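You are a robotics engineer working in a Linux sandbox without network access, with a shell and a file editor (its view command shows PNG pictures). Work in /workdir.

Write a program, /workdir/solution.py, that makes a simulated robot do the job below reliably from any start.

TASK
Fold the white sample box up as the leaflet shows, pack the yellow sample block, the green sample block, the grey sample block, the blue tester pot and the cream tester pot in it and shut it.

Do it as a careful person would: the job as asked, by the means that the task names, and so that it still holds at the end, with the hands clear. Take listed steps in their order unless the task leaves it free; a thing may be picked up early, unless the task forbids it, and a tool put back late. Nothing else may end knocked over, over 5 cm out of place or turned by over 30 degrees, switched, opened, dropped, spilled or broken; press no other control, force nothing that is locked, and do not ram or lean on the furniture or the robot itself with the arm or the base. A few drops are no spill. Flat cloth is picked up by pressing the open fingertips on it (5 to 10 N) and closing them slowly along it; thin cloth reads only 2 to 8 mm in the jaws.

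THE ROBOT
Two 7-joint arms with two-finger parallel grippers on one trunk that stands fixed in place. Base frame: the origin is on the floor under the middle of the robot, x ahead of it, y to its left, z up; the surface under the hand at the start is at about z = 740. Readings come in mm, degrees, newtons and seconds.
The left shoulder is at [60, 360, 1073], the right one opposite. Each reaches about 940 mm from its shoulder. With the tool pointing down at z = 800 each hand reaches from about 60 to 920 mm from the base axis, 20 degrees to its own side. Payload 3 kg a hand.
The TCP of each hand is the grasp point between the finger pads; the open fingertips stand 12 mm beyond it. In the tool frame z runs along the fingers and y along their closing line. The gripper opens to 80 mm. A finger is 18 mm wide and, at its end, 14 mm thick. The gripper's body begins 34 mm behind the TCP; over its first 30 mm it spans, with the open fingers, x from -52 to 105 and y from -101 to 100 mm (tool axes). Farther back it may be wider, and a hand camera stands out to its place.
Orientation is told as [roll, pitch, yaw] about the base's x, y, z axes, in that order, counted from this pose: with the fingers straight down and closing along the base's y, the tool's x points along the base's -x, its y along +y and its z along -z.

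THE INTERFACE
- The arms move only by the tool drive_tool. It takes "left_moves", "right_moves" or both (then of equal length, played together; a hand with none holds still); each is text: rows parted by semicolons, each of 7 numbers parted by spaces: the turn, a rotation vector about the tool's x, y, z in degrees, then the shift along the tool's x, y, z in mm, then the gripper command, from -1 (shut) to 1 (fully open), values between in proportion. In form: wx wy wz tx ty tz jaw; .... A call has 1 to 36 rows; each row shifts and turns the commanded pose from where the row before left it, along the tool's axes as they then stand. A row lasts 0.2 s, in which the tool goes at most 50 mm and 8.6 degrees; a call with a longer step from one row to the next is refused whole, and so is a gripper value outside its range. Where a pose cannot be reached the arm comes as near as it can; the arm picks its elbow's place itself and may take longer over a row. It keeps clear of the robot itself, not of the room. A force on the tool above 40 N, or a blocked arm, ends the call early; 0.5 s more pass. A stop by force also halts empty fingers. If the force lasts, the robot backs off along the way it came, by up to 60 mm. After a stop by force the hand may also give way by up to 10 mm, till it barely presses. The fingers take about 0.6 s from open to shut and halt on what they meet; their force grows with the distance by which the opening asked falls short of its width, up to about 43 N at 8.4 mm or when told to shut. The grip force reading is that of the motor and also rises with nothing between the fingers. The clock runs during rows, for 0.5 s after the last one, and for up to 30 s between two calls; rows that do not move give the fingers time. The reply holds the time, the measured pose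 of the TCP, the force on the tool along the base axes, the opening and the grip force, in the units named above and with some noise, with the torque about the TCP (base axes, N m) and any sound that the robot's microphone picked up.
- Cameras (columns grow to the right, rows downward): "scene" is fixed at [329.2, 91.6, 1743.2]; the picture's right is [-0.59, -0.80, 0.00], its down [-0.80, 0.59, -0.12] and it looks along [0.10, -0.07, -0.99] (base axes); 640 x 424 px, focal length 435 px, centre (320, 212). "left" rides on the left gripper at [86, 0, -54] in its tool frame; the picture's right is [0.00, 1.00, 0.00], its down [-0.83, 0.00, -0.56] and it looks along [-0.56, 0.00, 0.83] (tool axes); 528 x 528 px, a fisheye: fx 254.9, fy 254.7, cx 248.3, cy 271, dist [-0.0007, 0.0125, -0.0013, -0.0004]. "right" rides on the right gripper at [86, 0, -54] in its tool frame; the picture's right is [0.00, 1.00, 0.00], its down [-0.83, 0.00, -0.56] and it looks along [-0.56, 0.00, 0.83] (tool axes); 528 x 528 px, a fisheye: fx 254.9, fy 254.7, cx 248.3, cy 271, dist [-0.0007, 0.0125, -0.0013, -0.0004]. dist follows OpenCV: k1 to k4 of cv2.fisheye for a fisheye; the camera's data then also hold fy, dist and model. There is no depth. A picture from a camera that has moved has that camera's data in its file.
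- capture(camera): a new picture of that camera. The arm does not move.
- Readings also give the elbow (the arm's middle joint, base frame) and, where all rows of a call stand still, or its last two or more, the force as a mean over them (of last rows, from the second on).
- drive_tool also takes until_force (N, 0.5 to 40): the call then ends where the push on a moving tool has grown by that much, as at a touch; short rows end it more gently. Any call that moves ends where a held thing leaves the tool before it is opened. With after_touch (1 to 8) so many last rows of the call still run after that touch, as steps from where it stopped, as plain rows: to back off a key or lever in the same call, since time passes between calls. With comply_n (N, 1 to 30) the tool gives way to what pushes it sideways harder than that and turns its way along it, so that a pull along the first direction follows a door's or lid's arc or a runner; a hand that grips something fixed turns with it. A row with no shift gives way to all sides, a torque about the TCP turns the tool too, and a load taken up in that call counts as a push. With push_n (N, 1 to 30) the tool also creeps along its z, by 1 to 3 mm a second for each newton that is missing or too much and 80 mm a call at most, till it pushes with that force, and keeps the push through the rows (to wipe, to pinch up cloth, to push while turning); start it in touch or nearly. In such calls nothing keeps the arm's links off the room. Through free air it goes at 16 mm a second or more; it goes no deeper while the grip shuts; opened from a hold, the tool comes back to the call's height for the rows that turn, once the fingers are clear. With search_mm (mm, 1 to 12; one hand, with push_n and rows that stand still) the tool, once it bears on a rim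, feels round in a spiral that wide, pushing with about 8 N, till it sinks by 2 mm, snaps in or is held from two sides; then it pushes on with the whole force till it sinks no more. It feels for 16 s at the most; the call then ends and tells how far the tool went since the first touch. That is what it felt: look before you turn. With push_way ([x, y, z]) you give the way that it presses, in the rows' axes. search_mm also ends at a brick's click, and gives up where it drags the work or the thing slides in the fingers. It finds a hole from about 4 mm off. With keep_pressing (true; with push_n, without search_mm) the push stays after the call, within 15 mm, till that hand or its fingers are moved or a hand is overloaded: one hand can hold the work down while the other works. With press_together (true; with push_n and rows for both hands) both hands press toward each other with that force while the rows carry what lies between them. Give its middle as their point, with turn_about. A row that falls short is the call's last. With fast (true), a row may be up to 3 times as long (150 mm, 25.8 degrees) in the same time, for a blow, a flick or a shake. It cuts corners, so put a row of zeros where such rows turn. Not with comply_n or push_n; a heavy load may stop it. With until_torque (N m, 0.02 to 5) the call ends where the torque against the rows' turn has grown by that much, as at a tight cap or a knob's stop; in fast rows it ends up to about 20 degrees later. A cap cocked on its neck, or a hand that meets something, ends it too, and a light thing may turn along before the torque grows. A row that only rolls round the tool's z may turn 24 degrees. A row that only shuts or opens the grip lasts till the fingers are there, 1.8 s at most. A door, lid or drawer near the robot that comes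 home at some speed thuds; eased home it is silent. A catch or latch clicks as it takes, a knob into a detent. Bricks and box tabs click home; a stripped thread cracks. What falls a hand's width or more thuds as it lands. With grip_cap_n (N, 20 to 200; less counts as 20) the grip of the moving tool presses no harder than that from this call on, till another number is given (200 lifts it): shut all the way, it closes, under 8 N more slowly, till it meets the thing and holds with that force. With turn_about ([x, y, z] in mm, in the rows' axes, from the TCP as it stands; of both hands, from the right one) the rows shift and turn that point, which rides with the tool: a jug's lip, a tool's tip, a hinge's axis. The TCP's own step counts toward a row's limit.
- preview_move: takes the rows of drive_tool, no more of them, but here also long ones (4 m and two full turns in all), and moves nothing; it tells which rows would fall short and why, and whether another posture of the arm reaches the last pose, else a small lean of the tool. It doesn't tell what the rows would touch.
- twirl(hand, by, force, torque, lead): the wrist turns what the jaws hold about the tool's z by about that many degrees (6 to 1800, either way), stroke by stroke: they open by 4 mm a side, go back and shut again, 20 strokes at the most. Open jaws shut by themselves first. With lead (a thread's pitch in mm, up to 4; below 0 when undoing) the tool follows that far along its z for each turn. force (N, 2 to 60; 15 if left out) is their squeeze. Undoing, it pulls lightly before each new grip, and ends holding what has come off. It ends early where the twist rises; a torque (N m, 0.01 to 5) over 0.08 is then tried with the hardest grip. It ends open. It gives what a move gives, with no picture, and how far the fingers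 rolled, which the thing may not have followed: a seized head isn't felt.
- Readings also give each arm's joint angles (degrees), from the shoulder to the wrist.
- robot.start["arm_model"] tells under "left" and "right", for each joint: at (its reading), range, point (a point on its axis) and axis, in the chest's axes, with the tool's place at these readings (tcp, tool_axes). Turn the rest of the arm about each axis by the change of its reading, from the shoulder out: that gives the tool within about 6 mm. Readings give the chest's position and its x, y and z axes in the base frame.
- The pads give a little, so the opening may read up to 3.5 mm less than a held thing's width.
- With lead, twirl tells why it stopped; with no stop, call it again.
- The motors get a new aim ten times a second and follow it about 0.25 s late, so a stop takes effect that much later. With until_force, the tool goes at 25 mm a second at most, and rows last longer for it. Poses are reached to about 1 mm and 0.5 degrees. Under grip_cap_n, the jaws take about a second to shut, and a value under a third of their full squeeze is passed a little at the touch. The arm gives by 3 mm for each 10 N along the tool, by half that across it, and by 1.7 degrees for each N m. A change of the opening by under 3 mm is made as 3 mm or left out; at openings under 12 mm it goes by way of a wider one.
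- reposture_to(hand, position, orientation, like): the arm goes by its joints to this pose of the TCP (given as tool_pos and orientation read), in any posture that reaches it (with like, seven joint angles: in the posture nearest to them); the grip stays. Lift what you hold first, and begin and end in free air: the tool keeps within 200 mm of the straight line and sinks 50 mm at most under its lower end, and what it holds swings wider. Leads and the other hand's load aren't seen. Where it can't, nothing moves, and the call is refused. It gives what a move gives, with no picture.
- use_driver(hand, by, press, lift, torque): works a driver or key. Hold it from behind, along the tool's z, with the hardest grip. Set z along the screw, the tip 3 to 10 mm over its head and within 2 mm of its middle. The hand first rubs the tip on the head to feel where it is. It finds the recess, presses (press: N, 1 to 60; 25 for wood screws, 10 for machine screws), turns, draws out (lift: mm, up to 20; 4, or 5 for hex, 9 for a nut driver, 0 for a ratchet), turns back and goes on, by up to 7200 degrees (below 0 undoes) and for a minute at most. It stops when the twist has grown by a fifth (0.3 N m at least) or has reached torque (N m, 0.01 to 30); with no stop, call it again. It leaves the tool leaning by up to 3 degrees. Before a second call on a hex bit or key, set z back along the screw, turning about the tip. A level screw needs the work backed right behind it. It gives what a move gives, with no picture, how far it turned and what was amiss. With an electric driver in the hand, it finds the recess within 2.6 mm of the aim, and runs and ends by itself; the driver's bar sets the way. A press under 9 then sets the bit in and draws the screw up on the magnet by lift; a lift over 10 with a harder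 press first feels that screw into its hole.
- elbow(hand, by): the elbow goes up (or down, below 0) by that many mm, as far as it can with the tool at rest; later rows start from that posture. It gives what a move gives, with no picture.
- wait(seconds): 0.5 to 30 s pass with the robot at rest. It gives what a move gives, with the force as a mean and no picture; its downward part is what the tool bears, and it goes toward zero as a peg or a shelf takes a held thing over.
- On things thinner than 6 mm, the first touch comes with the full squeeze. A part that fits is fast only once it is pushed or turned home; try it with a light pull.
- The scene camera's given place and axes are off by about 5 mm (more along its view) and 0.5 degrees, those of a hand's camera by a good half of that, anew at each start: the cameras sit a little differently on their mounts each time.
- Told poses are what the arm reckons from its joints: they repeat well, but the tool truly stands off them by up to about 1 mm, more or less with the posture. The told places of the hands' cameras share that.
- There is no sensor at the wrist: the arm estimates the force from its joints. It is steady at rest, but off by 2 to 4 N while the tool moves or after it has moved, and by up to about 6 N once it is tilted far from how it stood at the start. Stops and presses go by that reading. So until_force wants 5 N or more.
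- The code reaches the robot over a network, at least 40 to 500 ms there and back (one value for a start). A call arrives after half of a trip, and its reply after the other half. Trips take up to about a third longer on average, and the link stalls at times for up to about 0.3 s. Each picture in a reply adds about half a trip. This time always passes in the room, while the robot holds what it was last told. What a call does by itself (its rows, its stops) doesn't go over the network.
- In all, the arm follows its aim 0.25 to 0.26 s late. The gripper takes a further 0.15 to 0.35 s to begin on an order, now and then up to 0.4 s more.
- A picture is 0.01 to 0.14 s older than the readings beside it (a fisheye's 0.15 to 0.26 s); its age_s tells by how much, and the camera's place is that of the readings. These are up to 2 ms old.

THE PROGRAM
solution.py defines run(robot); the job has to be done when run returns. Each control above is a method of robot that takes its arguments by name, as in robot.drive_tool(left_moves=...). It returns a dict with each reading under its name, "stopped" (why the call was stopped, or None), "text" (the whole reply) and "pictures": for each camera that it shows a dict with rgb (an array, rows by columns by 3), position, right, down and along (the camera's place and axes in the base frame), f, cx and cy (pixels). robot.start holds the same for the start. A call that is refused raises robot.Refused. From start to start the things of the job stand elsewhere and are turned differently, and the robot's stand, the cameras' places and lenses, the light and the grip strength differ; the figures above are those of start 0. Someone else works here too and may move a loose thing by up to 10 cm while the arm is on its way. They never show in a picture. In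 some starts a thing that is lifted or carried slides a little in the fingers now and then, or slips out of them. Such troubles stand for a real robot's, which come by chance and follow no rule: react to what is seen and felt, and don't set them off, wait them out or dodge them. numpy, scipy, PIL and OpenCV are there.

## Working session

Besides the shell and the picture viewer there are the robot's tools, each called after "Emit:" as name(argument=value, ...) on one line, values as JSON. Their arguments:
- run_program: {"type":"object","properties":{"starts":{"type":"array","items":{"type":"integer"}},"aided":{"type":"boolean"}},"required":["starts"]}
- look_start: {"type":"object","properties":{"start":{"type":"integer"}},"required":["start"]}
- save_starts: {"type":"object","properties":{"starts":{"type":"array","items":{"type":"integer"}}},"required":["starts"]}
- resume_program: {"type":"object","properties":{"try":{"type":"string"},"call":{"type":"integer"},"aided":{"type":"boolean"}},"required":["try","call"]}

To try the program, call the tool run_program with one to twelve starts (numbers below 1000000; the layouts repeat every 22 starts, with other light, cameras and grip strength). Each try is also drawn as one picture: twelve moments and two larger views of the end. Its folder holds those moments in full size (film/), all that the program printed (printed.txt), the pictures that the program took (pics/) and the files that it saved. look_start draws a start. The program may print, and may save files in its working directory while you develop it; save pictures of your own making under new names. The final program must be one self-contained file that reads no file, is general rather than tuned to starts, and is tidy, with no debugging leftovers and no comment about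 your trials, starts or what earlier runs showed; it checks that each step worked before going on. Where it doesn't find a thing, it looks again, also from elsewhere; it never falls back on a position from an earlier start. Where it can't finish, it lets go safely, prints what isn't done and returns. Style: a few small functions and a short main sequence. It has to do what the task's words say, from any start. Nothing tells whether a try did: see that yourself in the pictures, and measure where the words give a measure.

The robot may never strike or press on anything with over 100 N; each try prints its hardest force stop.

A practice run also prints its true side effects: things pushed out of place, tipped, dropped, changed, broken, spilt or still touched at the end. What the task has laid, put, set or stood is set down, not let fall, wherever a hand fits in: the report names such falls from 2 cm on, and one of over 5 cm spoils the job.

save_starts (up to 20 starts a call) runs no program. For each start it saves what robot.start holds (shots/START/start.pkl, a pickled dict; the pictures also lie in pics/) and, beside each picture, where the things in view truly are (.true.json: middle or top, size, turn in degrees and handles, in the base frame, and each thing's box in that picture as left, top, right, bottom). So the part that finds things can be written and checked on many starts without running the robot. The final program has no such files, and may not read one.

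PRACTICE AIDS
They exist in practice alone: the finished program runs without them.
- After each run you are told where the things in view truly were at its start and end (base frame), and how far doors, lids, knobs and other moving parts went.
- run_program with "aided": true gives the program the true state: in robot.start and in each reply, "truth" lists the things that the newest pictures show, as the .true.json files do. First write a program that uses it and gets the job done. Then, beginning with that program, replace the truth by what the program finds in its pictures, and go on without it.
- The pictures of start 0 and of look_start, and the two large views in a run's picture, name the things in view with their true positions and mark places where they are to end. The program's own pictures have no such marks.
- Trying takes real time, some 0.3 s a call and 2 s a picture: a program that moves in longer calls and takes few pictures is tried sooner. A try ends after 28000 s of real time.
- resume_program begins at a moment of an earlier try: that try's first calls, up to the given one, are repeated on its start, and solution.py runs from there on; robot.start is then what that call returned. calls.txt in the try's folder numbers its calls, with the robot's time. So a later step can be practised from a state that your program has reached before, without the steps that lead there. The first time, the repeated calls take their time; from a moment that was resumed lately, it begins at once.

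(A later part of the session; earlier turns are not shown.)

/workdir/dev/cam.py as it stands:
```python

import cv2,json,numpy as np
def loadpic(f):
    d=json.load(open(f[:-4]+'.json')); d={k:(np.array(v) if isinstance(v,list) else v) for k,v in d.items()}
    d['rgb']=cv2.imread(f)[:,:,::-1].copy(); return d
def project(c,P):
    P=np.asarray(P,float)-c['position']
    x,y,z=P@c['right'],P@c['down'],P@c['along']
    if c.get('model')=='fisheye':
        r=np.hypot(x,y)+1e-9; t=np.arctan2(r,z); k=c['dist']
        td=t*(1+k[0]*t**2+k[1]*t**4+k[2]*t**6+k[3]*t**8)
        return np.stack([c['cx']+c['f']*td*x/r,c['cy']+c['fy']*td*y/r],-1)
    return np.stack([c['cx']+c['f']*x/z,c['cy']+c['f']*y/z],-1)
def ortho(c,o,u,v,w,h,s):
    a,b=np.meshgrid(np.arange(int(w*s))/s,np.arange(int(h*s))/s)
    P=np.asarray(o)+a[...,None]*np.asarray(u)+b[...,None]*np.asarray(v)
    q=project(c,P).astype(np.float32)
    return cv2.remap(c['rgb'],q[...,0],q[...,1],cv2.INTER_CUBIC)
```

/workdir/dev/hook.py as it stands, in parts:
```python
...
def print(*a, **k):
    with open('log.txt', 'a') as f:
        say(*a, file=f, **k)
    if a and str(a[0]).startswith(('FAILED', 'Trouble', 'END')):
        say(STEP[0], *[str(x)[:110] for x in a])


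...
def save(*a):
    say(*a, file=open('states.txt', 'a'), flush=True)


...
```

```bash
cd /workdir && export OMP_NUM_THREADS=1; (V=1 Q=1 LAST=1 python3 dev/dry2.py 1 > /tmp/o1.txt 2>&1 &) ; TRIES=0 V=1 LOG=1 python3 dev/dry2.py 27 > /tmp/o27.txt 2>&1; grep -v "^      q" /tmp/o27.txt | cut -c1-200 | uniq | tail -32; cut -c1-120 /tmp/o1.txt | tail -14
```

```text
  1:(262,64)24/41 14s
  1 fold_side yello right 90 [584. -49.  72.] -> [ 606. -331.  760.]
  1 fold_side blue  left 0 [588. 103. 148.] -> [ 615. -136.  760.]
  1 fold_side cream left 0 [621. 237. -10.] -> [570. 100. 760.]
  1 fold_side cream left 15 [570. 100. 188.] -> [590. 127. 760.]
  2:(133,18)11/52 23s
  2 fold_side grey  left 180 [568.  23.   1.] -> [474. 353. 760.]
{'yello': [606.0, -331.0, 8.0], 'green': [707.0, -226.0, -79.0], 'grey ': [474.0, 353.0, 98.0], 'blue ': [626.0, -131.0, 204.0], 'cream': [590.0, 127.0, 173.0]} [755.97335761  63.10246716 740.        
ROOM 2 fold_side left 4 ball14 take pred 4 [66, 22, -34, 112, 16, 50, -156] [57, 43, -23, 110, 30, 33, -165]
1:(262,64)24/41 2:(133,18)11/52 [2:noise]
RESULT 27 5 side 1 leaf [502, 42, 98.0] TROUBLE 2 fold_side noise {'shift': 6, 'slide': 2, 'carry_tray': 0}
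   0 get_ready/tour | arm 15 plate/l7@rr396;
   2 fold_side/rest | door 6 l@ld210;
   2 fold_side/take | leaf 7 lplate@ld19;
  Q 1 fold_side/rest l [ 690  298 1130] [  64   64 -102   88   64  102  -29]
  Q 1 fold_side/slide r [693 -80 950] [-21  51  61  88 -47  69 -25]
  Q 1 fold_side/rest r [ 690 -302 1130] [-56  46  88  89 -46  89  32]
  Q 1 fold_side/rest l [ 690  298 1130] [ 57  24 -63  92  22  78  -8]
  Q 1 fold_side/rest l [ 690  298 1130] [12 13 -7 92  2 74  5]
  Q 1 fold_side/rest r [ 690 -302 1130] [-56  46  88  89 -46  89  32]
  1:(264,22)24/3 3s
  Q 1 fold_side/fold_side r [733 -48 950] [ -3  47  38  77 -25  63 -49]
  Q 1 fold_side/fold_up l [577 109 950] [-17  17  41 122   6  43 -77]
  Q 1 fold_side/rest l [ 690  298 1130] [ 0 13  6 92 -2 74  7]
  Q 1 fold_side/rest r [ 690 -302 1130] [-56  46  88  89 -46  89  32]
  Q 1 fold_side/rest l [ 690  298 1130] [ 0 13  6 92 -2 74  7]
[1: right arm has no room]
RESULT 1 1 side -1 leaf [452, 125, 85.0] ok {'shift': 1, 'slide': 1, 'carry_tray': 0}
```

```bash
cd /workdir && export OMP_NUM_THREADS=1; cut -c1-120 /tmp/o1.txt | head -30 | tail -18; V=1 LOG=1 timeout 560 python3 dev/dry2.py 27 > /tmp/o27.txt 2>&1; grep -v "^      q" /tmp/o27.txt | cut -c1-200 | uniq | tail -42 | head -34
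```

```text
  1:(264,22)24/3 3s
  1 fold_side green left 270 [ 523.    6. -103.] -> [ 493. -252.  760.]
  Q 1 fold_side/take l [523   6 950] [  65   16  -28  119   10   48 -163]
      q [  57.   39.  -18.  117.   24.   28. -172.] [  68.   56.  -20.   72.   20.   55. -140.]
  Q 1 fold_side/rest l [ 690  298 1130] [  64   64 -102   88   64  102  -29]
  Q 1 fold_side/slide r [693 -80 950] [-21  51  61  88 -47  69 -25]
  Q 1 fold_side/rest r [ 690 -302 1130] [-56  46  88  89 -46  89  32]
  Q 1 fold_side/rest l [ 690  298 1130] [ 57  24 -63  92  22  78  -8]
  Q 1 fold_side/rest l [ 690  298 1130] [12 13 -7 92  2 74  5]
  Q 1 fold_side/rest r [ 690 -302 1130] [-56  46  88  89 -46  89  32]
  1:(264,22)24/3 3s
  Q 1 fold_side/fold_side r [733 -48 950] [ -3  47  38  77 -25  63 -49]
  Q 1 fold_side/fold_up l [577 109 950] [-17  17  41 122   6  43 -77]
  Q 1 fold_side/rest l [ 690  298 1130] [ 0 13  6 92 -2 74  7]
  Q 1 fold_side/rest r [ 690 -302 1130] [-56  46  88  89 -46  89  32]
  Q 1 fold_side/rest l [ 690  298 1130] [ 0 13  6 92 -2 74  7]
[1: right arm has no room]
RESULT 1 1 side -1 leaf [452, 125, 85.0] ok {'shift': 1, 'slide': 1, 'carry_tray': 0}
  9:(188,-202)30/1 0s
  10:(252,-199)20/3 1s
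  11:(153,-202)19/1 0s
  12:(193,-202)29/1 0s
  13:(247,-152)34/1 0s
  13 pack yello right 0 [ 606. -331.    8.] -> [ 735. -173.  763.]
  14:(247,-152)33/1 0s
  14 pack green right 0 [ 811. -412.  278.] -> [ 782. -166.  763.]
  15:(227,-155)30/2 0s
  15 pack grey  left 180 [474. 353.  98.] -> [ 615. -136.  760.]
  15:(227,-155)30/2 0s
  15 pack grey  right 180 [ 615. -136.    8.] -> [ 810. -163.  763.]
  16:(247,-152)29/1 0s
  16 pack blue  right 270 [ 709. -378.  173.] -> [ 726. -119.  763.]
  17:(247,-152)29/1 0s
  STUCK cream [ 458. -322.   64.] 1005 [(0, -36, [-36, -36]), (90, -40, [-40, -40]), (180, -12, [-12, -15]), (270, -40, [-40, -40])]
  17:(247,-152)29/1 0s
  STUCK cream [ 458. -322.   64.] 1005 [(0, -36, [-36, -36]), (90, -40, [-40, -40]), (180, -12, [-12, -15]), (270, -40, [-40, -40])]
  17:(247,-152)29/1 0s
  STUCK cream [ 458. -322.   64.] 1005 [(0, -36, [-36, -36]), (90, -40, [-40, -40]), (180, -12, [-12, -15]), (270, -40, [-40, -40])]
  17:(247,-152)29/1 0s
  STUCK cream [ 458. -322.   64.] 1005 [(0, -36, [-36, -36]), (90, -40, [-40, -40]), (180, -12, [-12, -15]), (270, -40, [-40, -40])]
  17:(247,-152)29/1 0s
  STUCK cream [ 458. -322.   64.] 1005 [(0, -36, [-36, -36]), (90, -40, [-40, -40]), (180, -12, [-12, -15]), (270, -40, [-40, -40])]
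  17:(247,-152)29/1 0s
  STUCK cream [ 458. -322.   64.] 1005 [(0, -36, [-36, -36]), (90, -40, [-40, -40]), (180, -12, [-12, -15]), (270, -40, [-40, -40])]
  17:(247,-152)29/1 0s
  STUCK cream [ 458. -322.   64.] 1005 [(0, -36, [-36, -36]), (90, -40, [-40, -40]), (180, -12, [-12, -15]), (270, -40, [-40, -40])]
  17:(247,-152)29/1 0s
  STUCK cream [ 458. -322.   64.] 1005 [(0, -36, [-36, -36]), (90, -40, [-40, -40]), (180, -12, [-12, -15]), (270, -40, [-40, -40])]
cream tester pot [(0, -36, [-36, -36]), (90, -40, [-40, -40]), (180, -12, [-12, -12]), (270, -40, [-40, -40])] []
{'cream': [458.0, -322.0, 64.0]} [ 760.45112176 -155.36056605  740.        ]
ROOM 2 fold_side left 4 ball14 take pred 4 [66, 22, -34, 112, 16, 50, -156] [57, 43, -23, 110, 30, 33, -165]
ROOM 11 fold_wing left 6 ball1 overbend pred 4 [4, 44, 18, 76, 1, 53, -69] [11, 73, 16, 52, -1, 50, -68]
```

```bash
cd /workdir && cp -r src bak/src_ctx15b && ./mk
```

```text
(no output)
```

Emit:
run_program(starts=[1068,1069,1076,1079,1083,1090,1101,1105], aided=true)

```text
start 1068: the program ran to its end; ended at 2487 s after 1070 calls; force stops 0; side effects: none; picture: runs/097_start1068/film.png
truly, at the start (base frame, mm): white sample box middle [732.0, 26.0, 742.0], turned -2.0 degrees; yellow sample block middle [525.0, -194.0, 749.0], turned -71.0 degrees; white sample box inside top [732.0, 27.0, 743.0], turned -2.0 degrees; green sample block middle [525.0, -114.0, 749.0], turned 107.0 degrees; grey sample block middle [551.0, 153.0, 749.0], turned -112.0 degrees; blue tester pot middle [604.0, -347.0, 749.0], turned 125.0 degrees; cream tester pot middle [532.0, 12.0, 749.0], turned 99.0 degrees; leaflet middle [352.0, -15.0, 873.0], turned 98.0 degrees; white sample box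 left back ear middle [630.0, 134.0, 742.0], turned to -0.0 degrees (shut 90.0, open 0.0); white sample box left side middle [626.0, 29.0, 742.0], turned to -0.0 degrees (shut 90.0, open 0.0); white sample box left lid wing middle [643.0, 237.0, 741.0], turned to 0.0 degrees (shut 90.0, open 0.0); white sample box inner wall middle [726.0, -133.0, 742.0], turned to 0.0 degrees (shut 90.0, open 0.0); white sample box left front ear middle [623.0, -78.0, 742.0], turned to 0.0 degrees (shut 90.0, open 0.0); sprayer pump barrel middle [346.0, -493.0, 815.0], turned 120.0 degrees; white sample box wall top middle [727.0, -106.0, 742.0], turned to 0.0 degrees (shut 90.0, open 0.0); white sample box front wall middle [728.0, -80.0, 742.0], turned to 0.0 degrees (shut 90.0, open 0.0)
truly, at the end (base frame, mm): white sample box inside top [646.0, -223.0, 743.0], turned 7.0 degrees; white sample box wall top middle [656.0, -302.0, 789.0], turned to 90.5 degrees (shut 90.0, open 0.0); white sample box front wall middle [656.0, -305.0, 765.0], turned to 89.4 degrees (shut 90.0, open 0.0); white sample box inner wall middle [655.0, -298.0, 765.0], turned to 88.7 degrees (shut 90.0, open 0.0); white sample box lid flap middle [655.0, -294.0, 765.0], turned to 85.5 degrees (shut 90.0, open 0.0); orange scrap tray middle [610.0, -580.0, 752.0], turned 90.0 degrees; white sample box lid middle [645.0, -217.0, 786.0], turned to 94.1 degrees (shut 90.0, open 0.0); worn piston seal middle [730.0, -620.0, 747.0], turned 90.0 degrees; brass gland middle [660.0, -770.0, 855.0], turned 90.0 degrees; blue packing ring middle [660.0, -770.0, 843.0], turned 90.0 degrees; white sample box right lid wing middle [722.0, -210.0, 768.0], turned to 88.6 degrees (shut 90.0, open 0.0); leather packing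 ring middle [660.0, -770.0, 832.0], turned 90.0 degrees; white sample box right side middle [727.0, -214.0, 765.0], turned to 89.6 degrees (shut 90.0, open 0.0); white sample box left lid wing middle [569.0, -229.0, 768.0], turned to 87.9 degrees (shut 90.0, open 0.0); white sample box left side middle [565.0, -234.0, 765.0], turned to 90.1 degrees (shut 90.0, open 0.0); blue packing ring middle [660.0, -770.0, 821.0], turned 90.0 degrees
truly, parts that move: white sample box left back ear turns from 90 (shut) to 0 (open) degrees: -0 at the start, -19.6 to 146.3 on the way, 89.4 at the end; white sample box left side turns from 90 (shut) to 0 (open) degrees: -0 at the start, -0 to 143 on the way, 90.1 at the end; white sample box left lid wing turns from 90 (shut) to 0 (open) degrees: 0 at the start, 0 to 152.4 on the way, 87.9 at the end; white sample box inner wall turns from 90 (shut) to 0 (open) degrees: 0 at the start, -1.4 to 107.1 on the way, 88.7 at the end; white sample box left front ear turns from 90 (shut) to 0 (open) degrees: 0 at the start, -19.6 to 147 on the way, 89.6 at the end; white sample box wall top turns from 90 (shut) to 0 (open) degrees: 0 at the start, -0.3 to 97.8 on the way, 90.5 at the end; white sample box front wall turns from 90 (shut) to 0 (open) degrees: 0 at the start, -0.3 to 90.6 on the way, 89.4 at the end; white sample box lid turns from 90 (shut) to 0 (open) degrees: 0.1 at the start, -1.1 to 94.1 on the way, 94.1 at the end
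1 Trouble: the green sample block was not grasped
14 Trouble: a sample slipped out of the fingers
18 END 1070 lbe=87 lfe=90 ls=91 rbe=86 rs=89 rfe=90 fw=89 iw=89 wt=90 tilt=0 bw=35 lf=86 llw=88 rlw=89 l=94

start 1069: the program ran to its end; ended at 2053 s after 1051 calls; force stops 1, the hardest at 41 N; side effects: none; picture: runs/097_start1069/film.png
truly, at the start (base frame, mm): white sample box middle [710.0, -209.0, 742.0], turned 9.0 degrees; yellow sample block middle [417.0, -244.0, 749.0], turned -78.0 degrees; white sample box inside top [710.0, -207.0, 743.0], turned 9.0 degrees; green sample block middle [511.0, -93.0, 749.0], turned 59.0 degrees; grey sample block middle [542.0, 260.0, 749.0], turned -36.0 degrees; blue tester pot middle [503.0, 3.0, 749.0], turned 130.0 degrees; cream tester pot middle [523.0, 122.0, 749.0], turned -141.0 degrees; white sample box lid flap middle [665.0, 88.0, 741.0], turned to -0.0 degrees (shut 90.0, open 0.0); white sample box left side middle [606.0, -225.0, 742.0], turned to -0.0 degrees (shut 90.0, open 0.0); white sample box lid middle [679.0, -6.0, 741.0], turned to 0.1 degrees (shut 90.0, open 0.0); white sample box left front ear middle [623.0, -331.0, 742.0], turned to 0.0 degrees (shut 90.0, open 0.0); white sample box left lid wing middle [585.0, -18.0, 741.0], turned to 0.0 degrees (shut 90.0, open 0.0); white sample box right lid wing middle [773.0, 11.0, 741.0], turned to 0.0 degrees (shut 90.0, open 0.0); sprayer pump barrel middle [346.0, -443.0, 815.0], turned 120.0 degrees; white sample box left back ear middle [591.0, -122.0, 742.0], turned to -0.0 degrees (shut 90.0, open 0.0); leaflet middle [349.0, 36.0, 873.0], turned 92.0 degrees
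truly, at the end (base frame, mm): white sample box inside top [643.0, -186.0, 743.0], turned 1.0 degrees; white sample box wall top middle [643.0, -266.0, 788.0], turned to 91.3 degrees (shut 90.0, open 0.0); white sample box front wall middle [643.0, -269.0, 765.0], turned to 89.4 degrees (shut 90.0, open 0.0); white sample box inner wall middle [643.0, -262.0, 765.0], turned to 87.9 degrees (shut 90.0, open 0.0); white sample box lid flap middle [643.0, -258.0, 763.0], turned to 85.7 degrees (shut 90.0, open 0.0); orange scrap tray middle [610.0, -530.0, 752.0], turned 90.0 degrees; white sample box lid middle [642.0, -181.0, 785.0], turned to 94.2 degrees (shut 90.0, open 0.0); worn piston seal middle [730.0, -570.0, 747.0], turned 90.0 degrees; brass gland middle [660.0, -720.0, 855.0], turned 90.0 degrees; white sample box right side middle [724.0, -187.0, 765.0], turned to 89.6 degrees (shut 90.0, open 0.0); white sample box right lid wing middle [720.0, -183.0, 767.0], turned to 88.0 degrees (shut 90.0, open 0.0); blue packing ring middle [660.0, -720.0, 843.0], turned 90.0 degrees; leather packing ring middle [660.0, -720.0, 832.0], turned 90.0 degrees; white sample box left lid wing middle [565.0, -184.0, 767.0], turned to 87.8 degrees (shut 90.0, open 0.0); blue packing ring middle [660.0, -720.0, 821.0], turned 90.0 degrees; white sample box left side middle [561.0, -189.0, 765.0], turned to 89.9 degrees (shut 90.0, open 0.0)
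truly, parts that move: white sample box lid flap turns from 90 (shut) to 0 (open) degrees: -0 at the start, -0 to 120.4 on the way, 85.7 at the end; white sample box left side turns from 90 (shut) to 0 (open) degrees: -0 at the start, -0 to 144.6 on the way, 89.9 at the end; white sample box lid turns from 90 (shut) to 0 (open) degrees: 0.1 at the start, -0.9 to 94.2 on the way, 94.2 at the end; white sample box left front ear turns from 90 (shut) to 0 (open) degrees: 0 at the start, -23.9 to 146.3 on the way, 89.6 at the end; white sample box left lid wing turns from 90 (shut) to 0 (open) degrees: 0 at the start, 0 to 155.4 on the way, 87.8 at the end; white sample box right lid wing turns from 90 (shut) to 0 (open) degrees: 0 at the start, 0 to 148.3 on the way, 88 at the end; white sample box left back ear turns from 90 (shut) to 0 (open) degrees: -0 at the start, -23.9 to 145.7 on the way, 89.5 at the end; white sample box front wall turns from 90 (shut) to 0 (open) degrees: 0 at the start, 0 to 90.6 on the way, 89.4 at the end
2 Trouble: a sample slipped out of the fingers
18 END 1051 lbe=86 lfe=90 ls=91 rs=89 rbe=85 rfe=90 fw=89 iw=88 wt=91 tilt=0 bw=35 lf=86 llw=88 rlw=88 l=94

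start 1076: the program ran to its end; ended at 983 s after 616 calls; force stops 0; side effects: none; picture: runs/097_start1076/film.png
truly, at the start (base frame, mm): white sample box middle [744.0, 167.0, 742.0], turned -10.0 degrees; yellow sample block middle [533.0, 152.0, 749.0], turned 63.0 degrees; white sample box inside top [744.0, 168.0, 743.0], turned -10.0 degrees; green sample block middle [572.0, 378.0, 749.0], turned 165.0 degrees; grey sample block middle [531.0, -108.0, 749.0], turned 29.0 degrees; blue tester pot middle [504.0, 32.0, 749.0], turned 66.0 degrees; cream tester pot middle [535.0, 237.0, 749.0], turned -178.0 degrees; utility room door lever middle [284.0, 641.0, 1021.0], turned to -0.0 degrees (shut 0.0, open 40.0); leaflet middle [351.0, 144.0, 873.0], turned 93.0 degrees; white sample box left front ear middle [622.0, 78.0, 742.0], turned to 0.0 degrees (shut 90.0, open 0.0); white sample box left lid wing middle [685.0, 388.0, 741.0], turned to 0.0 degrees (shut 90.0, open 0.0); white sample box left back ear middle [658.0, 288.0, 742.0], turned to -0.0 degrees (shut 90.0, open 0.0); white sample box inner wall middle [717.0, 10.0, 742.0], turned to 0.0 degrees (shut 90.0, open 0.0); white sample box wall top middle [721.0, 36.0, 742.0], turned to 0.0 degrees (shut 90.0, open 0.0); sprayer pump barrel middle [346.0, -343.0, 815.0], turned 120.0 degrees; white sample box front wall middle [726.0, 63.0, 742.0], turned to 0.0 degrees (shut 90.0, open 0.0)
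truly, at the end (base frame, mm): white sample box middle [744.0, 167.0, 742.0], turned -10.0 degrees; yellow sample block middle [533.0, 152.0, 749.0], turned 63.0 degrees; white sample box inside top [744.0, 168.0, 743.0], turned -10.0 degrees; green sample block middle [572.0, 378.0, 749.0], turned 165.0 degrees; grey sample block middle [531.0, -108.0, 749.0], turned 29.0 degrees; blue tester pot middle [504.0, 32.0, 749.0], turned 66.0 degrees; cream tester pot middle [535.0, 237.0, 749.0], turned -178.0 degrees; white sample box left back ear middle [658.0, 288.0, 742.0], turned to -0.0 degrees (shut 90.0, open 0.0); white sample box back wall middle [761.0, 270.0, 742.0], turned to -0.1 degrees (shut 90.0, open 0.0); white sample box left lid wing middle [685.0, 388.0, 741.0], turned to 0.0 degrees (shut 90.0, open 0.0); white sample box lid middle [778.0, 369.0, 741.0], turned to 0.1 degrees (shut 90.0, open 0.0); white sample box left side middle [640.0, 184.0, 742.0], turned to -0.0 degrees (shut 90.0, open 0.0); orange scrap tray middle [610.0, -430.0, 752.0], turned 90.0 degrees; worn piston seal middle [730.0, -470.0, 747.0], turned 90.0 degrees; brass gland middle [660.0, -620.0, 855.0], turned 90.0 degrees; blue packing ring middle [660.0, -620.0, 843.0], turned 90.0 degrees
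truly, parts that move: utility room door lever turns from 0 (shut) to 40 (open) degrees: -0 at the start, -0 to -0 on the way, -0 at the end; white sample box left front ear turns from 90 (shut) to 0 (open) degrees: 0 at the start, 0 to 0 on the way, 0 at the end; white sample box left lid wing turns from 90 (shut) to 0 (open) degrees: 0 at the start, 0 to 0 on the way, 0 at the end; white sample box left back ear turns from 90 (shut) to 0 (open) degrees: -0 at the start, -0 to -0 on the way, -0 at the end; white sample box inner wall turns from 90 (shut) to 0 (open) degrees: 0 at the start, 0 to 0 on the way, 0 at the end; white sample box wall top turns from 90 (shut) to 0 (open) degrees: 0 at the start, 0 to 0 on the way, 0 at the end; white sample box front wall turns from 90 (shut) to 0 (open) degrees: 0 at the start, 0 to 0 on the way, 0 at the end; white sample box left side turns from 90 (shut) to 0 (open) degrees: -0 at the start, -0 to -0 on the way, -0 at the end
1 Trouble: the yellow sample block is not to be seen
1 Trouble: the yellow sample block is not to be seen
1 Trouble: the yellow sample block is not to be seen
1 Trouble: the yellow sample block is not to be seen
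1 Trouble: the yellow sample block is not to be seen
1 Trouble: the yellow sample block is not to be seen
1 Trouble: the yellow sample block is not to be seen
1 Trouble: the yellow sample block is not to be seen
1 Trouble: the yellow sample block is not to be seen
1 FAILED AssertionError() []
1 END 616

start 1079: the program ran to its end; ended at 612 s after 367 calls; force stops 0; side effects: none; picture: runs/097_start1079/film.png
truly, at the start (base frame, mm): white sample box middle [734.0, 65.0, 742.0], turned 164.0 degrees; yellow sample block middle [447.0, -153.0, 749.0], turned -168.0 degrees; white sample box inside top [734.0, 63.0, 743.0], turned 164.0 degrees; green sample block middle [523.0, 7.0, 749.0], turned -103.0 degrees; grey sample block middle [545.0, 124.0, 749.0], turned 68.0 degrees; blue tester pot middle [599.0, 259.0, 749.0], turned 72.0 degrees; cream tester pot middle [594.0, 326.0, 749.0], turned 15.0 degrees; white sample box lid middle [680.0, -133.0, 741.0], turned to 0.1 degrees (shut 90.0, open 0.0); white sample box right lid wing middle [587.0, -111.0, 741.0], turned to 0.0 degrees (shut 90.0, open 0.0); white sample box back wall middle [706.0, -37.0, 742.0], turned to -0.1 degrees (shut 90.0, open 0.0); white sample box lid flap middle [654.0, -225.0, 741.0], turned to -0.0 degrees (shut 90.0, open 0.0); white sample box left lid wing middle [770.0, -162.0, 741.0], turned to 0.0 degrees (shut 90.0, open 0.0); white sample box right back ear middle [605.0, -8.0, 742.0], turned to -0.0 degrees (shut 90.0, open 0.0); white sample box left back ear middle [808.0, -64.0, 742.0], turned to -0.0 degrees (shut 90.0, open 0.0); white sample box right side middle [633.0, 93.0, 742.0], turned to -0.0 degrees (shut 90.0, open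 0.0); white sample box right front ear middle [662.0, 196.0, 742.0], turned to 0.0 degrees (shut 90.0, open 0.0)
truly, at the end (base frame, mm): white sample box middle [734.0, 65.0, 742.0], turned 164.0 degrees; yellow sample block middle [447.0, -153.0, 749.0], turned -168.0 degrees; white sample box inside top [734.0, 63.0, 743.0], turned 164.0 degrees; green sample block middle [523.0, 7.0, 749.0], turned -103.0 degrees; grey sample block middle [545.0, 124.0, 749.0], turned 68.0 degrees; blue tester pot middle [599.0, 259.0, 749.0], turned 72.0 degrees; cream tester pot middle [594.0, 326.0, 749.0], turned 15.0 degrees; white sample box right front ear middle [662.0, 196.0, 742.0], turned to 0.0 degrees (shut 90.0, open 0.0); white sample box lid flap middle [654.0, -225.0, 741.0], turned to -0.0 degrees (shut 90.0, open 0.0); white sample box inner wall middle [777.0, 217.0, 742.0], turned to 0.0 degrees (shut 90.0, open 0.0); white sample box wall top middle [770.0, 192.0, 742.0], turned to 0.0 degrees (shut 90.0, open 0.0); orange scrap tray middle [610.0, -430.0, 752.0], turned 90.0 degrees; white sample box front wall middle [763.0, 166.0, 742.0], turned to 0.0 degrees (shut 90.0, open 0.0); brass gland middle [660.0, -620.0, 855.0], turned 90.0 degrees; worn piston seal middle [730.0, -470.0, 747.0], turned 90.0 degrees; blue packing ring middle [660.0, -620.0, 843.0], turned 90.0 degrees
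truly, parts that move: white sample box lid turns from 90 (shut) to 0 (open) degrees: 0.1 at the start, 0.1 to 0.1 on the way, 0.1 at the end; white sample box right lid wing turns from 90 (shut) to 0 (open) degrees: 0 at the start, 0 to 0 on the way, 0 at the end; white sample box back wall turns from 90 (shut) to 0 (open) degrees: -0.1 at the start, -0.1 to -0.1 on the way, -0.1 at the end; white sample box lid flap turns from 90 (shut) to 0 (open) degrees: -0 at the start, -0 to -0 on the way, -0 at the end; white sample box left lid wing turns from 90 (shut) to 0 (open) degrees: 0 at the start, 0 to 0 on the way, 0 at the end; white sample box right back ear turns from 90 (shut) to 0 (open) degrees: -0 at the start, -0 to -0 on the way, -0 at the end; white sample box left back ear turns from 90 (shut) to 0 (open) degrees: -0 at the start, -0 to -0 on the way, -0 at the end; white sample box right side turns from 90 (shut) to 0 (open) degrees: -0 at the start, -0 to -0 on the way, -0 at the end
1 Trouble: the green sample block is not to be seen
1 Trouble: the green sample block is not to be seen
1 Trouble: the green sample block is not to be seen
1 Trouble: the green sample block is not to be seen
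1 Trouble: the green sample block is not to be seen
1 Trouble: the green sample block is not to be seen
1 Trouble: the green sample block is not to be seen
1 Trouble: the green sample block is not to be seen
1 Trouble: the green sample block is not to be seen
1 FAILED AssertionError() []
1 END 367

start 1083: the program ran to its end; ended at 2313 s after 1242 calls; force stops 0; side effects: none; picture: runs/097_start1083/film.png
truly, at the start (base frame, mm): white sample box middle [734.0, 27.0, 741.0], turned 0.0 degrees; yellow sample block middle [583.0, -51.0, 751.0], turned 71.0 degrees; white sample box inside top [734.0, 28.0, 743.0], turned 0.0 degrees; green sample block middle [710.0, -228.0, 749.0], turned -80.0 degrees; grey sample block middle [569.0, 22.0, 749.0], turned 0.0 degrees; blue tester pot middle [587.0, 103.0, 751.0], turned 147.0 degrees; cream tester pot middle [622.0, 237.0, 752.0], turned -9.0 degrees; white sample box left front ear middle [629.0, -81.0, 741.0], turned to 0.0 degrees (shut 90.0, open 0.0); white sample box inner wall middle [735.0, -132.0, 741.0], turned to -0.0 degrees (shut 90.0, open 0.0); white sample box wall top middle [735.0, -105.0, 741.0], turned to -0.0 degrees (shut 90.0, open 0.0); white sample box left lid wing middle [638.0, 235.0, 741.0], turned to -0.0 degrees (shut 90.0, open 0.0); white sample box front wall middle [734.0, -78.0, 741.0], turned to -0.0 degrees (shut 90.0, open 0.0); white sample box left back ear middle [628.0, 131.0, 741.0], turned to 0.0 degrees (shut 90.0, open 0.0); white sample box lid middle [733.0, 232.0, 741.0], turned to 0.0 degrees (shut 90.0, open 0.0); leaflet middle [407.0, 29.0, 873.0], turned 98.0 degrees; white sample box left side middle [629.0, 26.0, 741.0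], turned to -0.0 degrees (shut 90.0, open 0.0)
truly, at the end (base frame, mm): white sample box inside top [703.0, -160.0, 743.0], turned 8.0 degrees; white sample box wall top middle [714.0, -239.0, 788.0], turned to 90.7 degrees (shut 90.0, open 0.0); white sample box front wall middle [714.0, -243.0, 765.0], turned to 89.4 degrees (shut 90.0, open 0.0); white sample box inner wall middle [713.0, -236.0, 765.0], turned to 88.5 degrees (shut 90.0, open 0.0); white sample box lid flap middle [713.0, -231.0, 763.0], turned to 85.3 degrees (shut 90.0, open 0.0); white sample box lid middle [702.0, -155.0, 785.0], turned to 94.5 degrees (shut 90.0, open 0.0); orange scrap tray middle [660.0, -480.0, 752.0], turned 90.0 degrees; white sample box left side middle [622.0, -173.0, 765.0], turned to 89.6 degrees (shut 90.0, open 0.0); white sample box left lid wing middle [626.0, -168.0, 767.0], turned to 87.9 degrees (shut 90.0, open 0.0); brass gland middle [710.0, -670.0, 855.0], turned 90.0 degrees; blue packing ring middle [710.0, -670.0, 843.0], turned 90.0 degrees; worn piston seal middle [780.0, -520.0, 747.0], turned 90.0 degrees; white sample box right lid wing middle [780.0, -147.0, 767.0], turned to 88.0 degrees (shut 90.0, open 0.0); white sample box right side middle [784.0, -151.0, 765.0], turned to 89.6 degrees (shut 90.0, open 0.0); leather packing ring middle [710.0, -670.0, 832.0], turned 90.0 degrees; sprayer pump barrel middle [396.0, -393.0, 815.0], turned 120.0 degrees
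truly, parts that move: white sample box left front ear turns from 90 (shut) to 0 (open) degrees: 0 at the start, -17.7 to 146.5 on the way, 89.6 at the end; white sample box inner wall turns from 90 (shut) to 0 (open) degrees: -0 at the start, -1.2 to 106.7 on the way, 88.5 at the end; white sample box wall top turns from 90 (shut) to 0 (open) degrees: -0 at the start, -0.3 to 97.9 on the way, 90.7 at the end; white sample box left lid wing turns from 90 (shut) to 0 (open) degrees: -0 at the start, -0 to 152.2 on the way, 87.9 at the end; white sample box front wall turns from 90 (shut) to 0 (open) degrees: -0 at the start, -1.1 to 90.5 on the way, 89.4 at the end; white sample box left back ear turns from 90 (shut) to 0 (open) degrees: 0 at the start, -17.6 to 145.9 on the way, 89.4 at the end; white sample box lid turns from 90 (shut) to 0 (open) degrees: 0 at the start, -0.9 to 94.5 on the way, 94.5 at the end; white sample box left side turns from 90 (shut) to 0 (open) degrees: -0 at the start, -0 to 142.3 on the way, 89.6 at the end
18 END 1242 lbe=86 ls=91 lfe=90 rs=89 rbe=86 rfe=90 wt=90 fw=89 iw=89 tilt=0 bw=36 lf=85 llw=88 rlw=88 l=94

start 1090: the program ran to its end; ended at 2566 s after 1256 calls; force stops 0; side effects: none; picture: runs/097_start1090/film.png
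truly, at the start (base frame, mm): white sample box middle [732.0, 26.0, 742.0], turned -2.0 degrees; yellow sample block middle [525.0, -194.0, 749.0], turned -71.0 degrees; white sample box inside top [732.0, 28.0, 743.0], turned -2.0 degrees; green sample block middle [525.0, -114.0, 749.0], turned 107.0 degrees; grey sample block middle [551.0, 153.0, 749.0], turned -112.0 degrees; blue tester pot middle [604.0, -347.0, 749.0], turned 125.0 degrees; cream tester pot middle [532.0, 13.0, 749.0], turned 99.0 degrees; leaflet middle [352.0, -15.0, 873.0], turned 98.0 degrees; white sample box left back ear middle [630.0, 134.0, 742.0], turned to -0.0 degrees (shut 90.0, open 0.0); white sample box left lid wing middle [643.0, 237.0, 741.0], turned to 0.0 degrees (shut 90.0, open 0.0); white sample box left side middle [626.0, 29.0, 742.0], turned to -0.0 degrees (shut 90.0, open 0.0); sprayer pump barrel middle [346.0, -493.0, 815.0], turned 120.0 degrees; white sample box back wall middle [735.0, 131.0, 742.0], turned to -0.1 degrees (shut 90.0, open 0.0); white sample box left front ear middle [623.0, -78.0, 742.0], turned to 0.0 degrees (shut 90.0, open 0.0); utility room door lever middle [284.0, 491.0, 1021.0], turned to -0.0 degrees (shut 0.0, open 40.0); white sample box lid middle [738.0, 231.0, 741.0], turned to 0.1 degrees (shut 90.0, open 0.0)
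truly, at the end (base frame, mm): white sample box middle [726.0, -212.0, 741.0], turned 7.0 degrees; yellow sample block middle [679.0, -230.0, 752.0], turned -172.0 degrees; white sample box inside top [726.0, -210.0, 743.0], turned 7.0 degrees; green sample block middle [724.0, -225.0, 752.0], turned -173.0 degrees; grey sample block middle [771.0, -218.0, 752.0], turned 8.0 degrees; blue tester pot middle [774.0, -516.0, 749.0], turned 34.0 degrees; cream tester pot middle [691.0, -171.0, 752.0], turned 53.0 degrees; worn piston seal middle [730.0, -620.0, 747.0], turned 90.0 degrees; orange scrap tray middle [610.0, -580.0, 752.0], turned 90.0 degrees; white sample box wall top middle [736.0, -290.0, 789.0], turned to 85.0 degrees (shut 90.0, open 0.0); white sample box front wall middle [736.0, -293.0, 765.0], turned to 89.4 degrees (shut 90.0, open 0.0); white sample box inner wall middle [735.0, -286.0, 766.0], turned to 94.1 degrees (shut 90.0, open 0.0); leather packing ring middle [660.0, -770.0, 832.0], turned 90.0 degrees; blue packing ring middle [660.0, -770.0, 821.0], turned 90.0 degrees; new piston seal middle [660.0, -770.0, 809.0], turned 90.0 degrees; white sample box lid flap middle [694.0, 37.0, 871.0], turned to 49.2 degrees (shut 90.0, open 0.0)
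truly, parts that move: white sample box left back ear turns from 90 (shut) to 0 (open) degrees: -0 at the start, -25.2 to 145.8 on the way, 86.7 at the end; white sample box left lid wing turns from 90 (shut) to 0 (open) degrees: 0 at the start, 0 to 155.8 on the way, 88.4 at the end; white sample box left side turns from 90 (shut) to 0 (open) degrees: -0 at the start, -0 to 145.1 on the way, 90.9 at the end; white sample box back wall turns from 90 (shut) to 0 (open) degrees: -0.1 at the start, -1 to 38.2 on the way, 34.2 at the end; white sample box left front ear turns from 90 (shut) to 0 (open) degrees: 0 at the start, -25.3 to 145.6 on the way, 89.6 at the end; utility room door lever turns from 0 (shut) to 40 (open) degrees: -0 at the start, -0 to -0 on the way, -0 at the end; white sample box lid turns from 90 (shut) to 0 (open) degrees: 0.1 at the start, -0.7 to 0.7 on the way, -0.7 at the end; white sample box inner wall turns from 90 (shut) to 0 (open) degrees: 0 at the start, -1.2 to 111.2 on the way, 94.1 at the end
1 Trouble: a sample slipped out of the fingers
2 Trouble: a sample slipped out of the fingers
solution.py:139: RuntimeWarning: All-NaN slice encountered
  rgb /= [np.nanmedian(self.sample(rgb[..., k] / rgb.mean(2), table)) for k in range(3)]
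solution.py:141: RuntimeWarning: All-NaN slice encountered
  self.bright = np.log(rgb.mean(2) / np.nanmedian(self.sample(rgb.mean(2), table)))
15 Trouble: the grey sample block is not where it was
16 Trouble: the blue tester pot is not where it was
16 Trouble: the blue tester pot is not where it was
16 Trouble: the blue tester pot is not where it was
17 Trouble: the blue tester pot is not where it was
17 Trouble: the blue tester pot is not where it was
17 Trouble: the blue tester pot is not where it was
17 Trouble: the blue tester pot is not where it was
17 Trouble: the blue tester pot is not where it was
17 Trouble: the blue tester pot is not where it was
17 Trouble: the blue tester pot is not where it was
17 Trouble: the blue tester pot is not where it was
17 Trouble: the blue tester pot is not where it was
17 FAILED AssertionError() []
17 END 1256 lbe=86 lfe=90 ls=91 rs=90 rbe=85 rfe=90 fw=89 iw=94 wt=85 tilt=0 bw=35 lf=50 llw=88 rlw=89

start 1101: the program ran to its end; ended at 2708 s after 1487 calls; force stops 10, the hardest at 50 N; side effects: sample box lid is still touched; picture: runs/097_start1101/film.png
truly, at the start (base frame, mm): white sample box middle [734.0, 65.0, 742.0], turned 164.0 degrees; yellow sample block middle [447.0, -153.0, 749.0], turned -168.0 degrees; white sample box inside top [734.0, 63.0, 743.0], turned 164.0 degrees; green sample block middle [523.0, 7.0, 749.0], turned -103.0 degrees; grey sample block middle [545.0, 124.0, 749.0], turned 68.0 degrees; blue tester pot middle [599.0, 259.0, 749.0], turned 72.0 degrees; cream tester pot middle [594.0, 326.0, 749.0], turned 15.0 degrees; leaflet middle [356.0, 133.0, 873.0], turned 85.0 degrees; white sample box lid middle [680.0, -133.0, 741.0], turned to 0.1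 degrees (shut 90.0, open 0.0); white sample box right front ear middle [662.0, 196.0, 742.0], turned to 0.0 degrees (shut 90.0, open 0.0); white sample box back wall middle [706.0, -37.0, 742.0], turned to -0.1 degrees (shut 90.0, open 0.0); white sample box right lid wing middle [587.0, -111.0, 741.0], turned to 0.0 degrees (shut 90.0, open 0.0); white sample box left lid wing middle [770.0, -162.0, 741.0], turned to 0.0 degrees (shut 90.0, open 0.0); white sample box lid flap middle [654.0, -225.0, 741.0], turned to -0.0 degrees (shut 90.0, open 0.0); white sample box right back ear middle [605.0, -8.0, 742.0], turned to -0.0 degrees (shut 90.0, open 0.0); white sample box left back ear middle [808.0, -64.0, 742.0], turned to -0.0 degrees (shut 90.0, open 0.0)
truly, at the end (base frame, mm): white sample box middle [650.0, 137.0, 741.0], turned 175.0 degrees; yellow sample block middle [601.0, 134.0, 752.0], turned 177.0 degrees; green sample block middle [649.0, 130.0, 752.0], turned -4.0 degrees; grey sample block middle [699.0, 125.0, 752.0], turned 175.0 degrees; blue tester pot middle [619.0, 84.0, 752.0], turned 160.0 degrees; cream tester pot middle [680.0, 78.0, 752.0], turned -54.0 degrees; white sample box lid middle [647.0, 108.0, 845.0], turned to 41.9 degrees (shut 90.0, open 0.0); white sample box wall top middle [657.0, 215.0, 789.0], turned to 89.3 degrees (shut 90.0, open 0.0); white sample box left lid wing middle [725.0, 116.0, 835.0], turned to 88.8 degrees (shut 90.0, open 0.0); white sample box lid flap middle [654.0, 178.0, 901.0], turned to 47.5 degrees (shut 90.0, open 0.0); white sample box right lid wing middle [567.0, 130.0, 836.0], turned to 76.5 degrees (shut 90.0, open 0.0); white sample box front wall middle [657.0, 219.0, 765.0], turned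 to 89.4 degrees (shut 90.0, open 0.0); white sample box back wall middle [642.0, 56.0, 765.0], turned to 90.5 degrees (shut 90.0, open 0.0); white sample box left back ear middle [697.0, 54.0, 765.0], turned to 90.0 degrees (shut 90.0, open 0.0); white sample box right back ear middle [587.0, 65.0, 765.0], turned to 90.0 degrees (shut 90.0, open 0.0); white sample box left side middle [731.0, 129.0, 765.0], turned to 89.2 degrees (shut 90.0, open 0.0)
truly, parts that move: white sample box lid turns from 90 (shut) to 0 (open) degrees: 0.1 at the start, -0.8 to 42 on the way, 41.9 at the end; white sample box right front ear turns from 90 (shut) to 0 (open) degrees: 0 at the start, -26 to 145.9 on the way, 89.6 at the end; white sample box back wall turns from 90 (shut) to 0 (open) degrees: -0.1 at the start, -1.6 to 90.6 on the way, 90.5 at the end; white sample box right lid wing turns from 90 (shut) to 0 (open) degrees: 0 at the start, 0 to 159.1 on the way, 76.5 at the end; white sample box left lid wing turns from 90 (shut) to 0 (open) degrees: 0 at the start, 0 to 153.9 on the way, 88.8 at the end; white sample box lid flap turns from 90 (shut) to 0 (open) degrees: -0 at the start, -0 to 91.6 on the way, 47.5 at the end; white sample box right back ear turns from 90 (shut) to 0 (open) degrees: -0 at the start, -25.9 to 146.4 on the way, 90 at the end; white sample box left back ear turns from 90 (shut) to 0 (open) degrees: -0 at the start, -10.4 to 145.5 on the way, 90 at the end
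1 Trouble: the right arm has no room
8 Trouble: a sample slipped out of the fingers
8 Trouble: the blue tester pot was not grasped
10 Trouble: the card did not fold
18 Trouble: the right arm was held up
18 Trouble: the right arm was held up
18 Trouble: the right arm was held up
18 Trouble: the right arm was held up
18 Trouble: the right arm was held up
18 Trouble: the right arm was held up
18 Trouble: the right arm was held up
18 Trouble: the right arm was held up
18 Trouble: the right arm was held up
18 FAILED AssertionError() []
18 END 1487 rfe=90 rbe=90 rs=90 lfe=90 ls=89 lbe=90 fw=89 iw=89 wt=90 tilt=0 bw=90 lf=47 rlw=76 llw=89 l=42

start 1105: the program ran to its end; ended at 2861 s after 1203 calls; force stops 0; side effects: none; picture: runs/097_start1105/film.png
truly, at the start (base frame, mm): white sample box middle [734.0, 27.0, 741.0], turned 0.0 degrees; yellow sample block middle [583.0, -51.0, 751.0], turned 71.0 degrees; white sample box inside top [734.0, 28.0, 743.0], turned 0.0 degrees; green sample block middle [710.0, -228.0, 749.0], turned -80.0 degrees; grey sample block middle [569.0, 22.0, 749.0], turned 0.0 degrees; blue tester pot middle [587.0, 103.0, 751.0], turned 147.0 degrees; cream tester pot middle [622.0, 237.0, 752.0], turned -9.0 degrees; white sample box left front ear middle [629.0, -81.0, 741.0], turned to 0.0 degrees (shut 90.0, open 0.0); white sample box inner wall middle [735.0, -132.0, 741.0], turned to -0.0 degrees (shut 90.0, open 0.0); sprayer pump barrel middle [396.0, -393.0, 815.0], turned 120.0 degrees; white sample box wall top middle [735.0, -106.0, 741.0], turned to -0.0 degrees (shut 90.0, open 0.0); utility room door lever middle [334.0, 591.0, 1021.0], turned to -0.0 degrees (shut 0.0, open 40.0);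 white sample box front wall middle [734.0, -79.0, 741.0], turned to -0.0 degrees (shut 90.0, open 0.0); orange scrap tray middle [660.0, -480.0, 752.0], turned 90.0 degrees; leaflet middle [407.0, 29.0, 873.0], turned 98.0 degrees; white sample box left lid wing middle [638.0, 234.0, 741.0], turned to -0.0 degrees (shut 90.0, open 0.0)
truly, at the end (base frame, mm): white sample box inside top [702.0, -160.0, 743.0], turned 8.0 degrees; white sample box wall top middle [712.0, -240.0, 788.0], turned to 90.9 degrees (shut 90.0, open 0.0); white sample box front wall middle [713.0, -243.0, 765.0], turned to 89.4 degrees (shut 90.0, open 0.0); white sample box inner wall middle [712.0, -236.0, 765.0], turned to 88.2 degrees (shut 90.0, open 0.0); white sample box lid flap middle [711.0, -232.0, 763.0], turned to 85.5 degrees (shut 90.0, open 0.0); white sample box lid middle [701.0, -155.0, 785.0], turned to 94.3 degrees (shut 90.0, open 0.0); orange scrap tray middle [660.0, -480.0, 752.0], turned 90.0 degrees; white sample box left lid wing middle [624.0, -168.0, 767.0], turned to 87.8 degrees (shut 90.0, open 0.0); white sample box left side middle [621.0, -173.0, 765.0], turned to 89.7 degrees (shut 90.0, open 0.0); brass gland middle [710.0, -670.0, 855.0], turned 90.0 degrees; blue packing ring middle [710.0, -670.0, 843.0], turned 90.0 degrees; worn piston seal middle [780.0, -520.0, 747.0], turned 90.0 degrees; white sample box right lid wing middle [778.0, -148.0, 767.0], turned to 88.6 degrees (shut 90.0, open 0.0); white sample box right side middle [783.0, -151.0, 765.0], turned to 89.6 degrees (shut 90.0, open 0.0); leather packing ring middle [710.0, -670.0, 832.0], turned 90.0 degrees; sprayer pump barrel middle [396.0, -393.0, 815.0], turned 120.0 degrees
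truly, parts that move: white sample box left front ear turns from 90 (shut) to 0 (open) degrees: 0 at the start, -14.6 to 146.7 on the way, 89.6 at the end; white sample box inner wall turns from 90 (shut) to 0 (open) degrees: -0 at the start, -1.2 to 106.2 on the way, 88.2 at the end; white sample box wall top turns from 90 (shut) to 0 (open) degrees: -0 at the start, -0.3 to 96.8 on the way, 90.9 at the end; utility room door lever turns from 0 (shut) to 40 (open) degrees: -0 at the start, -0 to -0 on the way, -0 at the end; white sample box front wall turns from 90 (shut) to 0 (open) degrees: -0 at the start, -2.9 to 90.6 on the way, 89.4 at the end; white sample box left lid wing turns from 90 (shut) to 0 (open) degrees: -0 at the start, -0 to 154.7 on the way, 87.8 at the end; white sample box left side turns from 90 (shut) to 0 (open) degrees: -0 at the start, -0 to 141.5 on the way, 89.7 at the end; white sample box lid turns from 90 (shut) to 0 (open) degrees: 0 at the start, -0.8 to 94.3 on the way, 94.3 at the end
1 Trouble: the right arm has no room
18 END 1203 ls=91 rs=89 lfe=90 rbe=86 rfe=90 lbe=87 wt=90 fw=89 iw=89 tilt=0 bw=36 lf=86 llw=88 rlw=89 l=94
```

```bash
cd /workdir; cat pv; head -12 runs/097_start1076/log.txt | cut -c1-150; head -12 runs/097_start1079/log.txt | cut -c1-150; ls runs/097_start1076/pics | head -40 | tr '\n' ' '; cat dev/p3.py | cut -c1-220; cat dev/ov.py | cut -c1-200
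```

```text
#!/usr/bin/env python3
"""pv RUN START call1 call2 .. -> /tmp/a.png (top 380 rows of the picture captured at or just before each call)"""
import sys,glob
from PIL import Image
d=glob.glob('/workdir/runs/%03d_start%s'%(int(sys.argv[1]),sys.argv[2]))[0]
caps=[int(l.split()[0]) for l in open(d+'/calls.txt') if 'capture' in l]
pics=[f for f in sorted(glob.glob(d+'/pics/*.png'),key=lambda f:int(f.split('/')[-1].split('_')[0]))][::-1][:len(caps)][::-1]
caps=caps[-len(pics):]
fs=[[f for c,f in zip(caps,pics) if c<=int(n)][-1] for n in sys.argv[3:]]; print(*[f.split('/')[-1] for f in fs])
W=Image.new('RGB',(528*len(fs),380))
for i,f in enumerate(fs): W.paste(Image.open(f).convert('RGB'),(528*i,0))
W.save('/tmp/a.png')
== 0 find the blank t=0 cpu=0
    leaflet [446.6 149.5  91.8] 10.0
    end 488
    tour left
    mount [ 0.1 -0.   0.8 -0.4 -0.6  0. ]
    tour right
    mount [ 6.  -1.8  3.2 -1.3  0.6 -0.4]
    leaflet [447.1 149.3  92.7] 10.0
== 1 fold a side up t=66 cpu=9
    tour left
    tour right
    call 68 box [741.8 166.1  -9.5] 8:0.34 120:0.34 8:0.16 120:0.16 8:0.37 120:0.37 8:0.24 120:0.24 8:0.43 120:0.43 (-2.2 -0.9 0.5)
== 0 find the blank t=0 cpu=0
    leaflet [452.8 122.5  84.4] 10.0
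    end 480
    tour left
    mount [ 2.6 -0.4 -0.6 -0.7  0.   2. ]
    tour right
    mount [ 2.5 -0.6  2.2 -0.3 -0.2  1.2]
    leaflet [452.9 127.9  85.1] 10.0
== 1 fold a side up t=72 cpu=10
    call 44 box [733.9  63.4 -15.6] 8:0.54 120:0.54 (-0.1 -1.6 0.4)
    tour left
    tour right
000_left.json 000_left.png 000_right.json 000_right.png 000_scene.json 000_scene.png 009_left.json 009_left.png 012_right.json 012_right.png 024_left.json 024_left.png 028_left.json 028_left.png 031_left.json 031_left.png 040_right.json 040_right.png 044_right.json 044_right.png 047_right.json 047_right.png 054_left.json 054_left.png 056_right.json 056_right.png 060_left.json 060_left.png 064_left.json 064_left.png 067_left.json 067_left.png 076_right.json 076_right.png 080_right.json 080_right.png 083_right.json 083_right.png 091_left.json 091_left.png import sys; sys.path[:0]=['dev']
from ov import *
S=[]; f0=G['fit']
def f(*a,**k):
    r=f0(*a,**k); S.append(r); return r
G['fit']=f
def show(run,start,idx):
    P=pairs(run,start); st=json.loads(open(rundir(run,start)+'/states.txt').read().split('\n')[-2].split(' ',2)[2]); L=Frame(*st['leaflet'])
    spots = grid((-400, 400, 7), (-400, 110, 7), (0, 0, 1)); spots = spots[(np.abs(spots[:, 0]) > 225) | (spots[:, 1] < -20)] @ L.axes.T + L.origin
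    for i in idx:
        s,t,nos=P[i]; V=views(run,nos,start); o=[]
        for n in COLOURS:
            S.clear(); G['fit_item'](V,n,spots,3); p=S[-1][0]; sc=S[0][1]; S.clear(); G['fit_item'](V,n,spots[np.linalg.norm(spots[:,:2]-p[:2],axis=1)>60],3)
            o.append('%s %d %d %.2f (%.2f)'%(n[:3],*p[:2],sc,S[0][1]))
        print(run,start,s,' | '.join(o))
for a in eval(sys.argv[1]): show(*a)
"""helpers: G=build(); views(run, nos); draw(view, shape, pose)"""
import sys,json,glob; sys.path[:0]=['.','dev']
import numpy as np,cv2
from cam import loadpic
def build():
    G={'note':lambda *a:None}; exec(compile(''.join(open(f).read() for f in sorted(glob.glob('src/[a-e]_*.py'))),'sol','exec'),G); return G
G=build(); globals().update({k:v for k,v in G.items() if not k.startswith('__')})
def rundir(run,start='*'): return glob.glob('runs/%03d_start%s'%(run,start))[0]
def views(run,nos,start='*'):
    d=rundir(run,start); st=json.loads(open(d+'/states.txt').read().split('\n')[-2].split(' ',2)[2]); out=[]
    for n in nos:
        f=glob.glob(d+'/pics/%03d_*.png'%n)[0]; pic=loadpic(f); out.append(View(pic,np.array(st['mounts']['right' in f])))
    return out
def pix(v,P):
    r,c=np.indices(v.bright.shape).astype(float); return np.c_[v.sample(c,P),v.sample(r,P)]
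def draw(v,shapes,k=3,pad=40):
    Ps=[pix(v,P) for P in shapes]; c=np.nanmean(np.vstack(Ps),0); h=int(np.nanmax(np.abs(np.vstack(Ps)-c))+pad); k=500/(2*h)
    im=cv2.warpAffine(np.ascontiguousarray(v.lens['rgb'][...,::-1]),np.array([[k,0,250-k*c[0]],[0,k,250-k*c[1]]]),(500,500),flags=cv2.INTER_CUBIC)
    for P,col in zip(Ps,((0,0,255),(0,200,0),(255,0,0),(0,255,255))):
        for p in P[np.isfinite(P).all(1)]: cv2.circle(im,tuple(((p-c)*k+250).round().astype(int).tolist()),1,col,-1)
    return im
def at(shape,x,y,yaw,side=1): 
    F=Frame(x,y,yaw,side); return shape[:,:3]@F.axes.T+F.origin
import re
def pairs(run,start='*'):
    """rest-view pairs with the step and true pose printed for them"""
    d=rundir(run,start); fs=sorted(glob.glob(d+'/pics/*.png'),key=lambda f:int(f.split('/')[-1].split('_')[0])); out=[]; st=None; log=[]
    rest=lambda f:np.abs(np.abs(json.load(open(f[:-4]+'.json'))['position'])-[514,300,1184]).max()<12
    for l in open((glob.glob(d+'/log.txt')+[d+'/printed.txt'])[0]):
        if l.startswith('=='): st=int(l.split()[1])
        m=re.search(r'box \[(.*?)\].*\((.*?)\)',l)
        if m: log.append((st,np.array(m[1].split(),float)-np.array(m[2].split(),float)))
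    P=[(a,b) for a,b in zip(fs,fs[1:]) if 'left' in a and 'right' in b and rest(a) and rest(b)]
    if st is not None and '== 0 ' in open((glob.glob(d+'/log.txt')+[d+'/printed.txt'])[0]).read(): P=P[1:]
    return [(s,t,[int(f.split('/')[-1].split('_')[0]) for f in p]) for (s,t),p in zip(log,P)]
```

```bash
cd /workdir && python3 - <<'E'
from PIL import Image
import glob
W=Image.new('RGB',(528*3,380*2))
for j,(s,fs) in enumerate(((1076,('054_left','056_right','060_left')),(1079,None))):
    d=f'runs/097_start{s}/pics/'
    if not fs: fs=[f.split('/')[-1][:-4] for f in sorted(glob.glob(d+'*.png'))][11:14]; print(fs)
    for i,f in enumerate(fs): W.paste(Image.open(d+f+'.png').convert('RGB').crop((0,0,528,380)),(528*i,380*j))
W.save('/tmp/a.png')
E
```

```text
['053_left', '055_right', '059_left']
```

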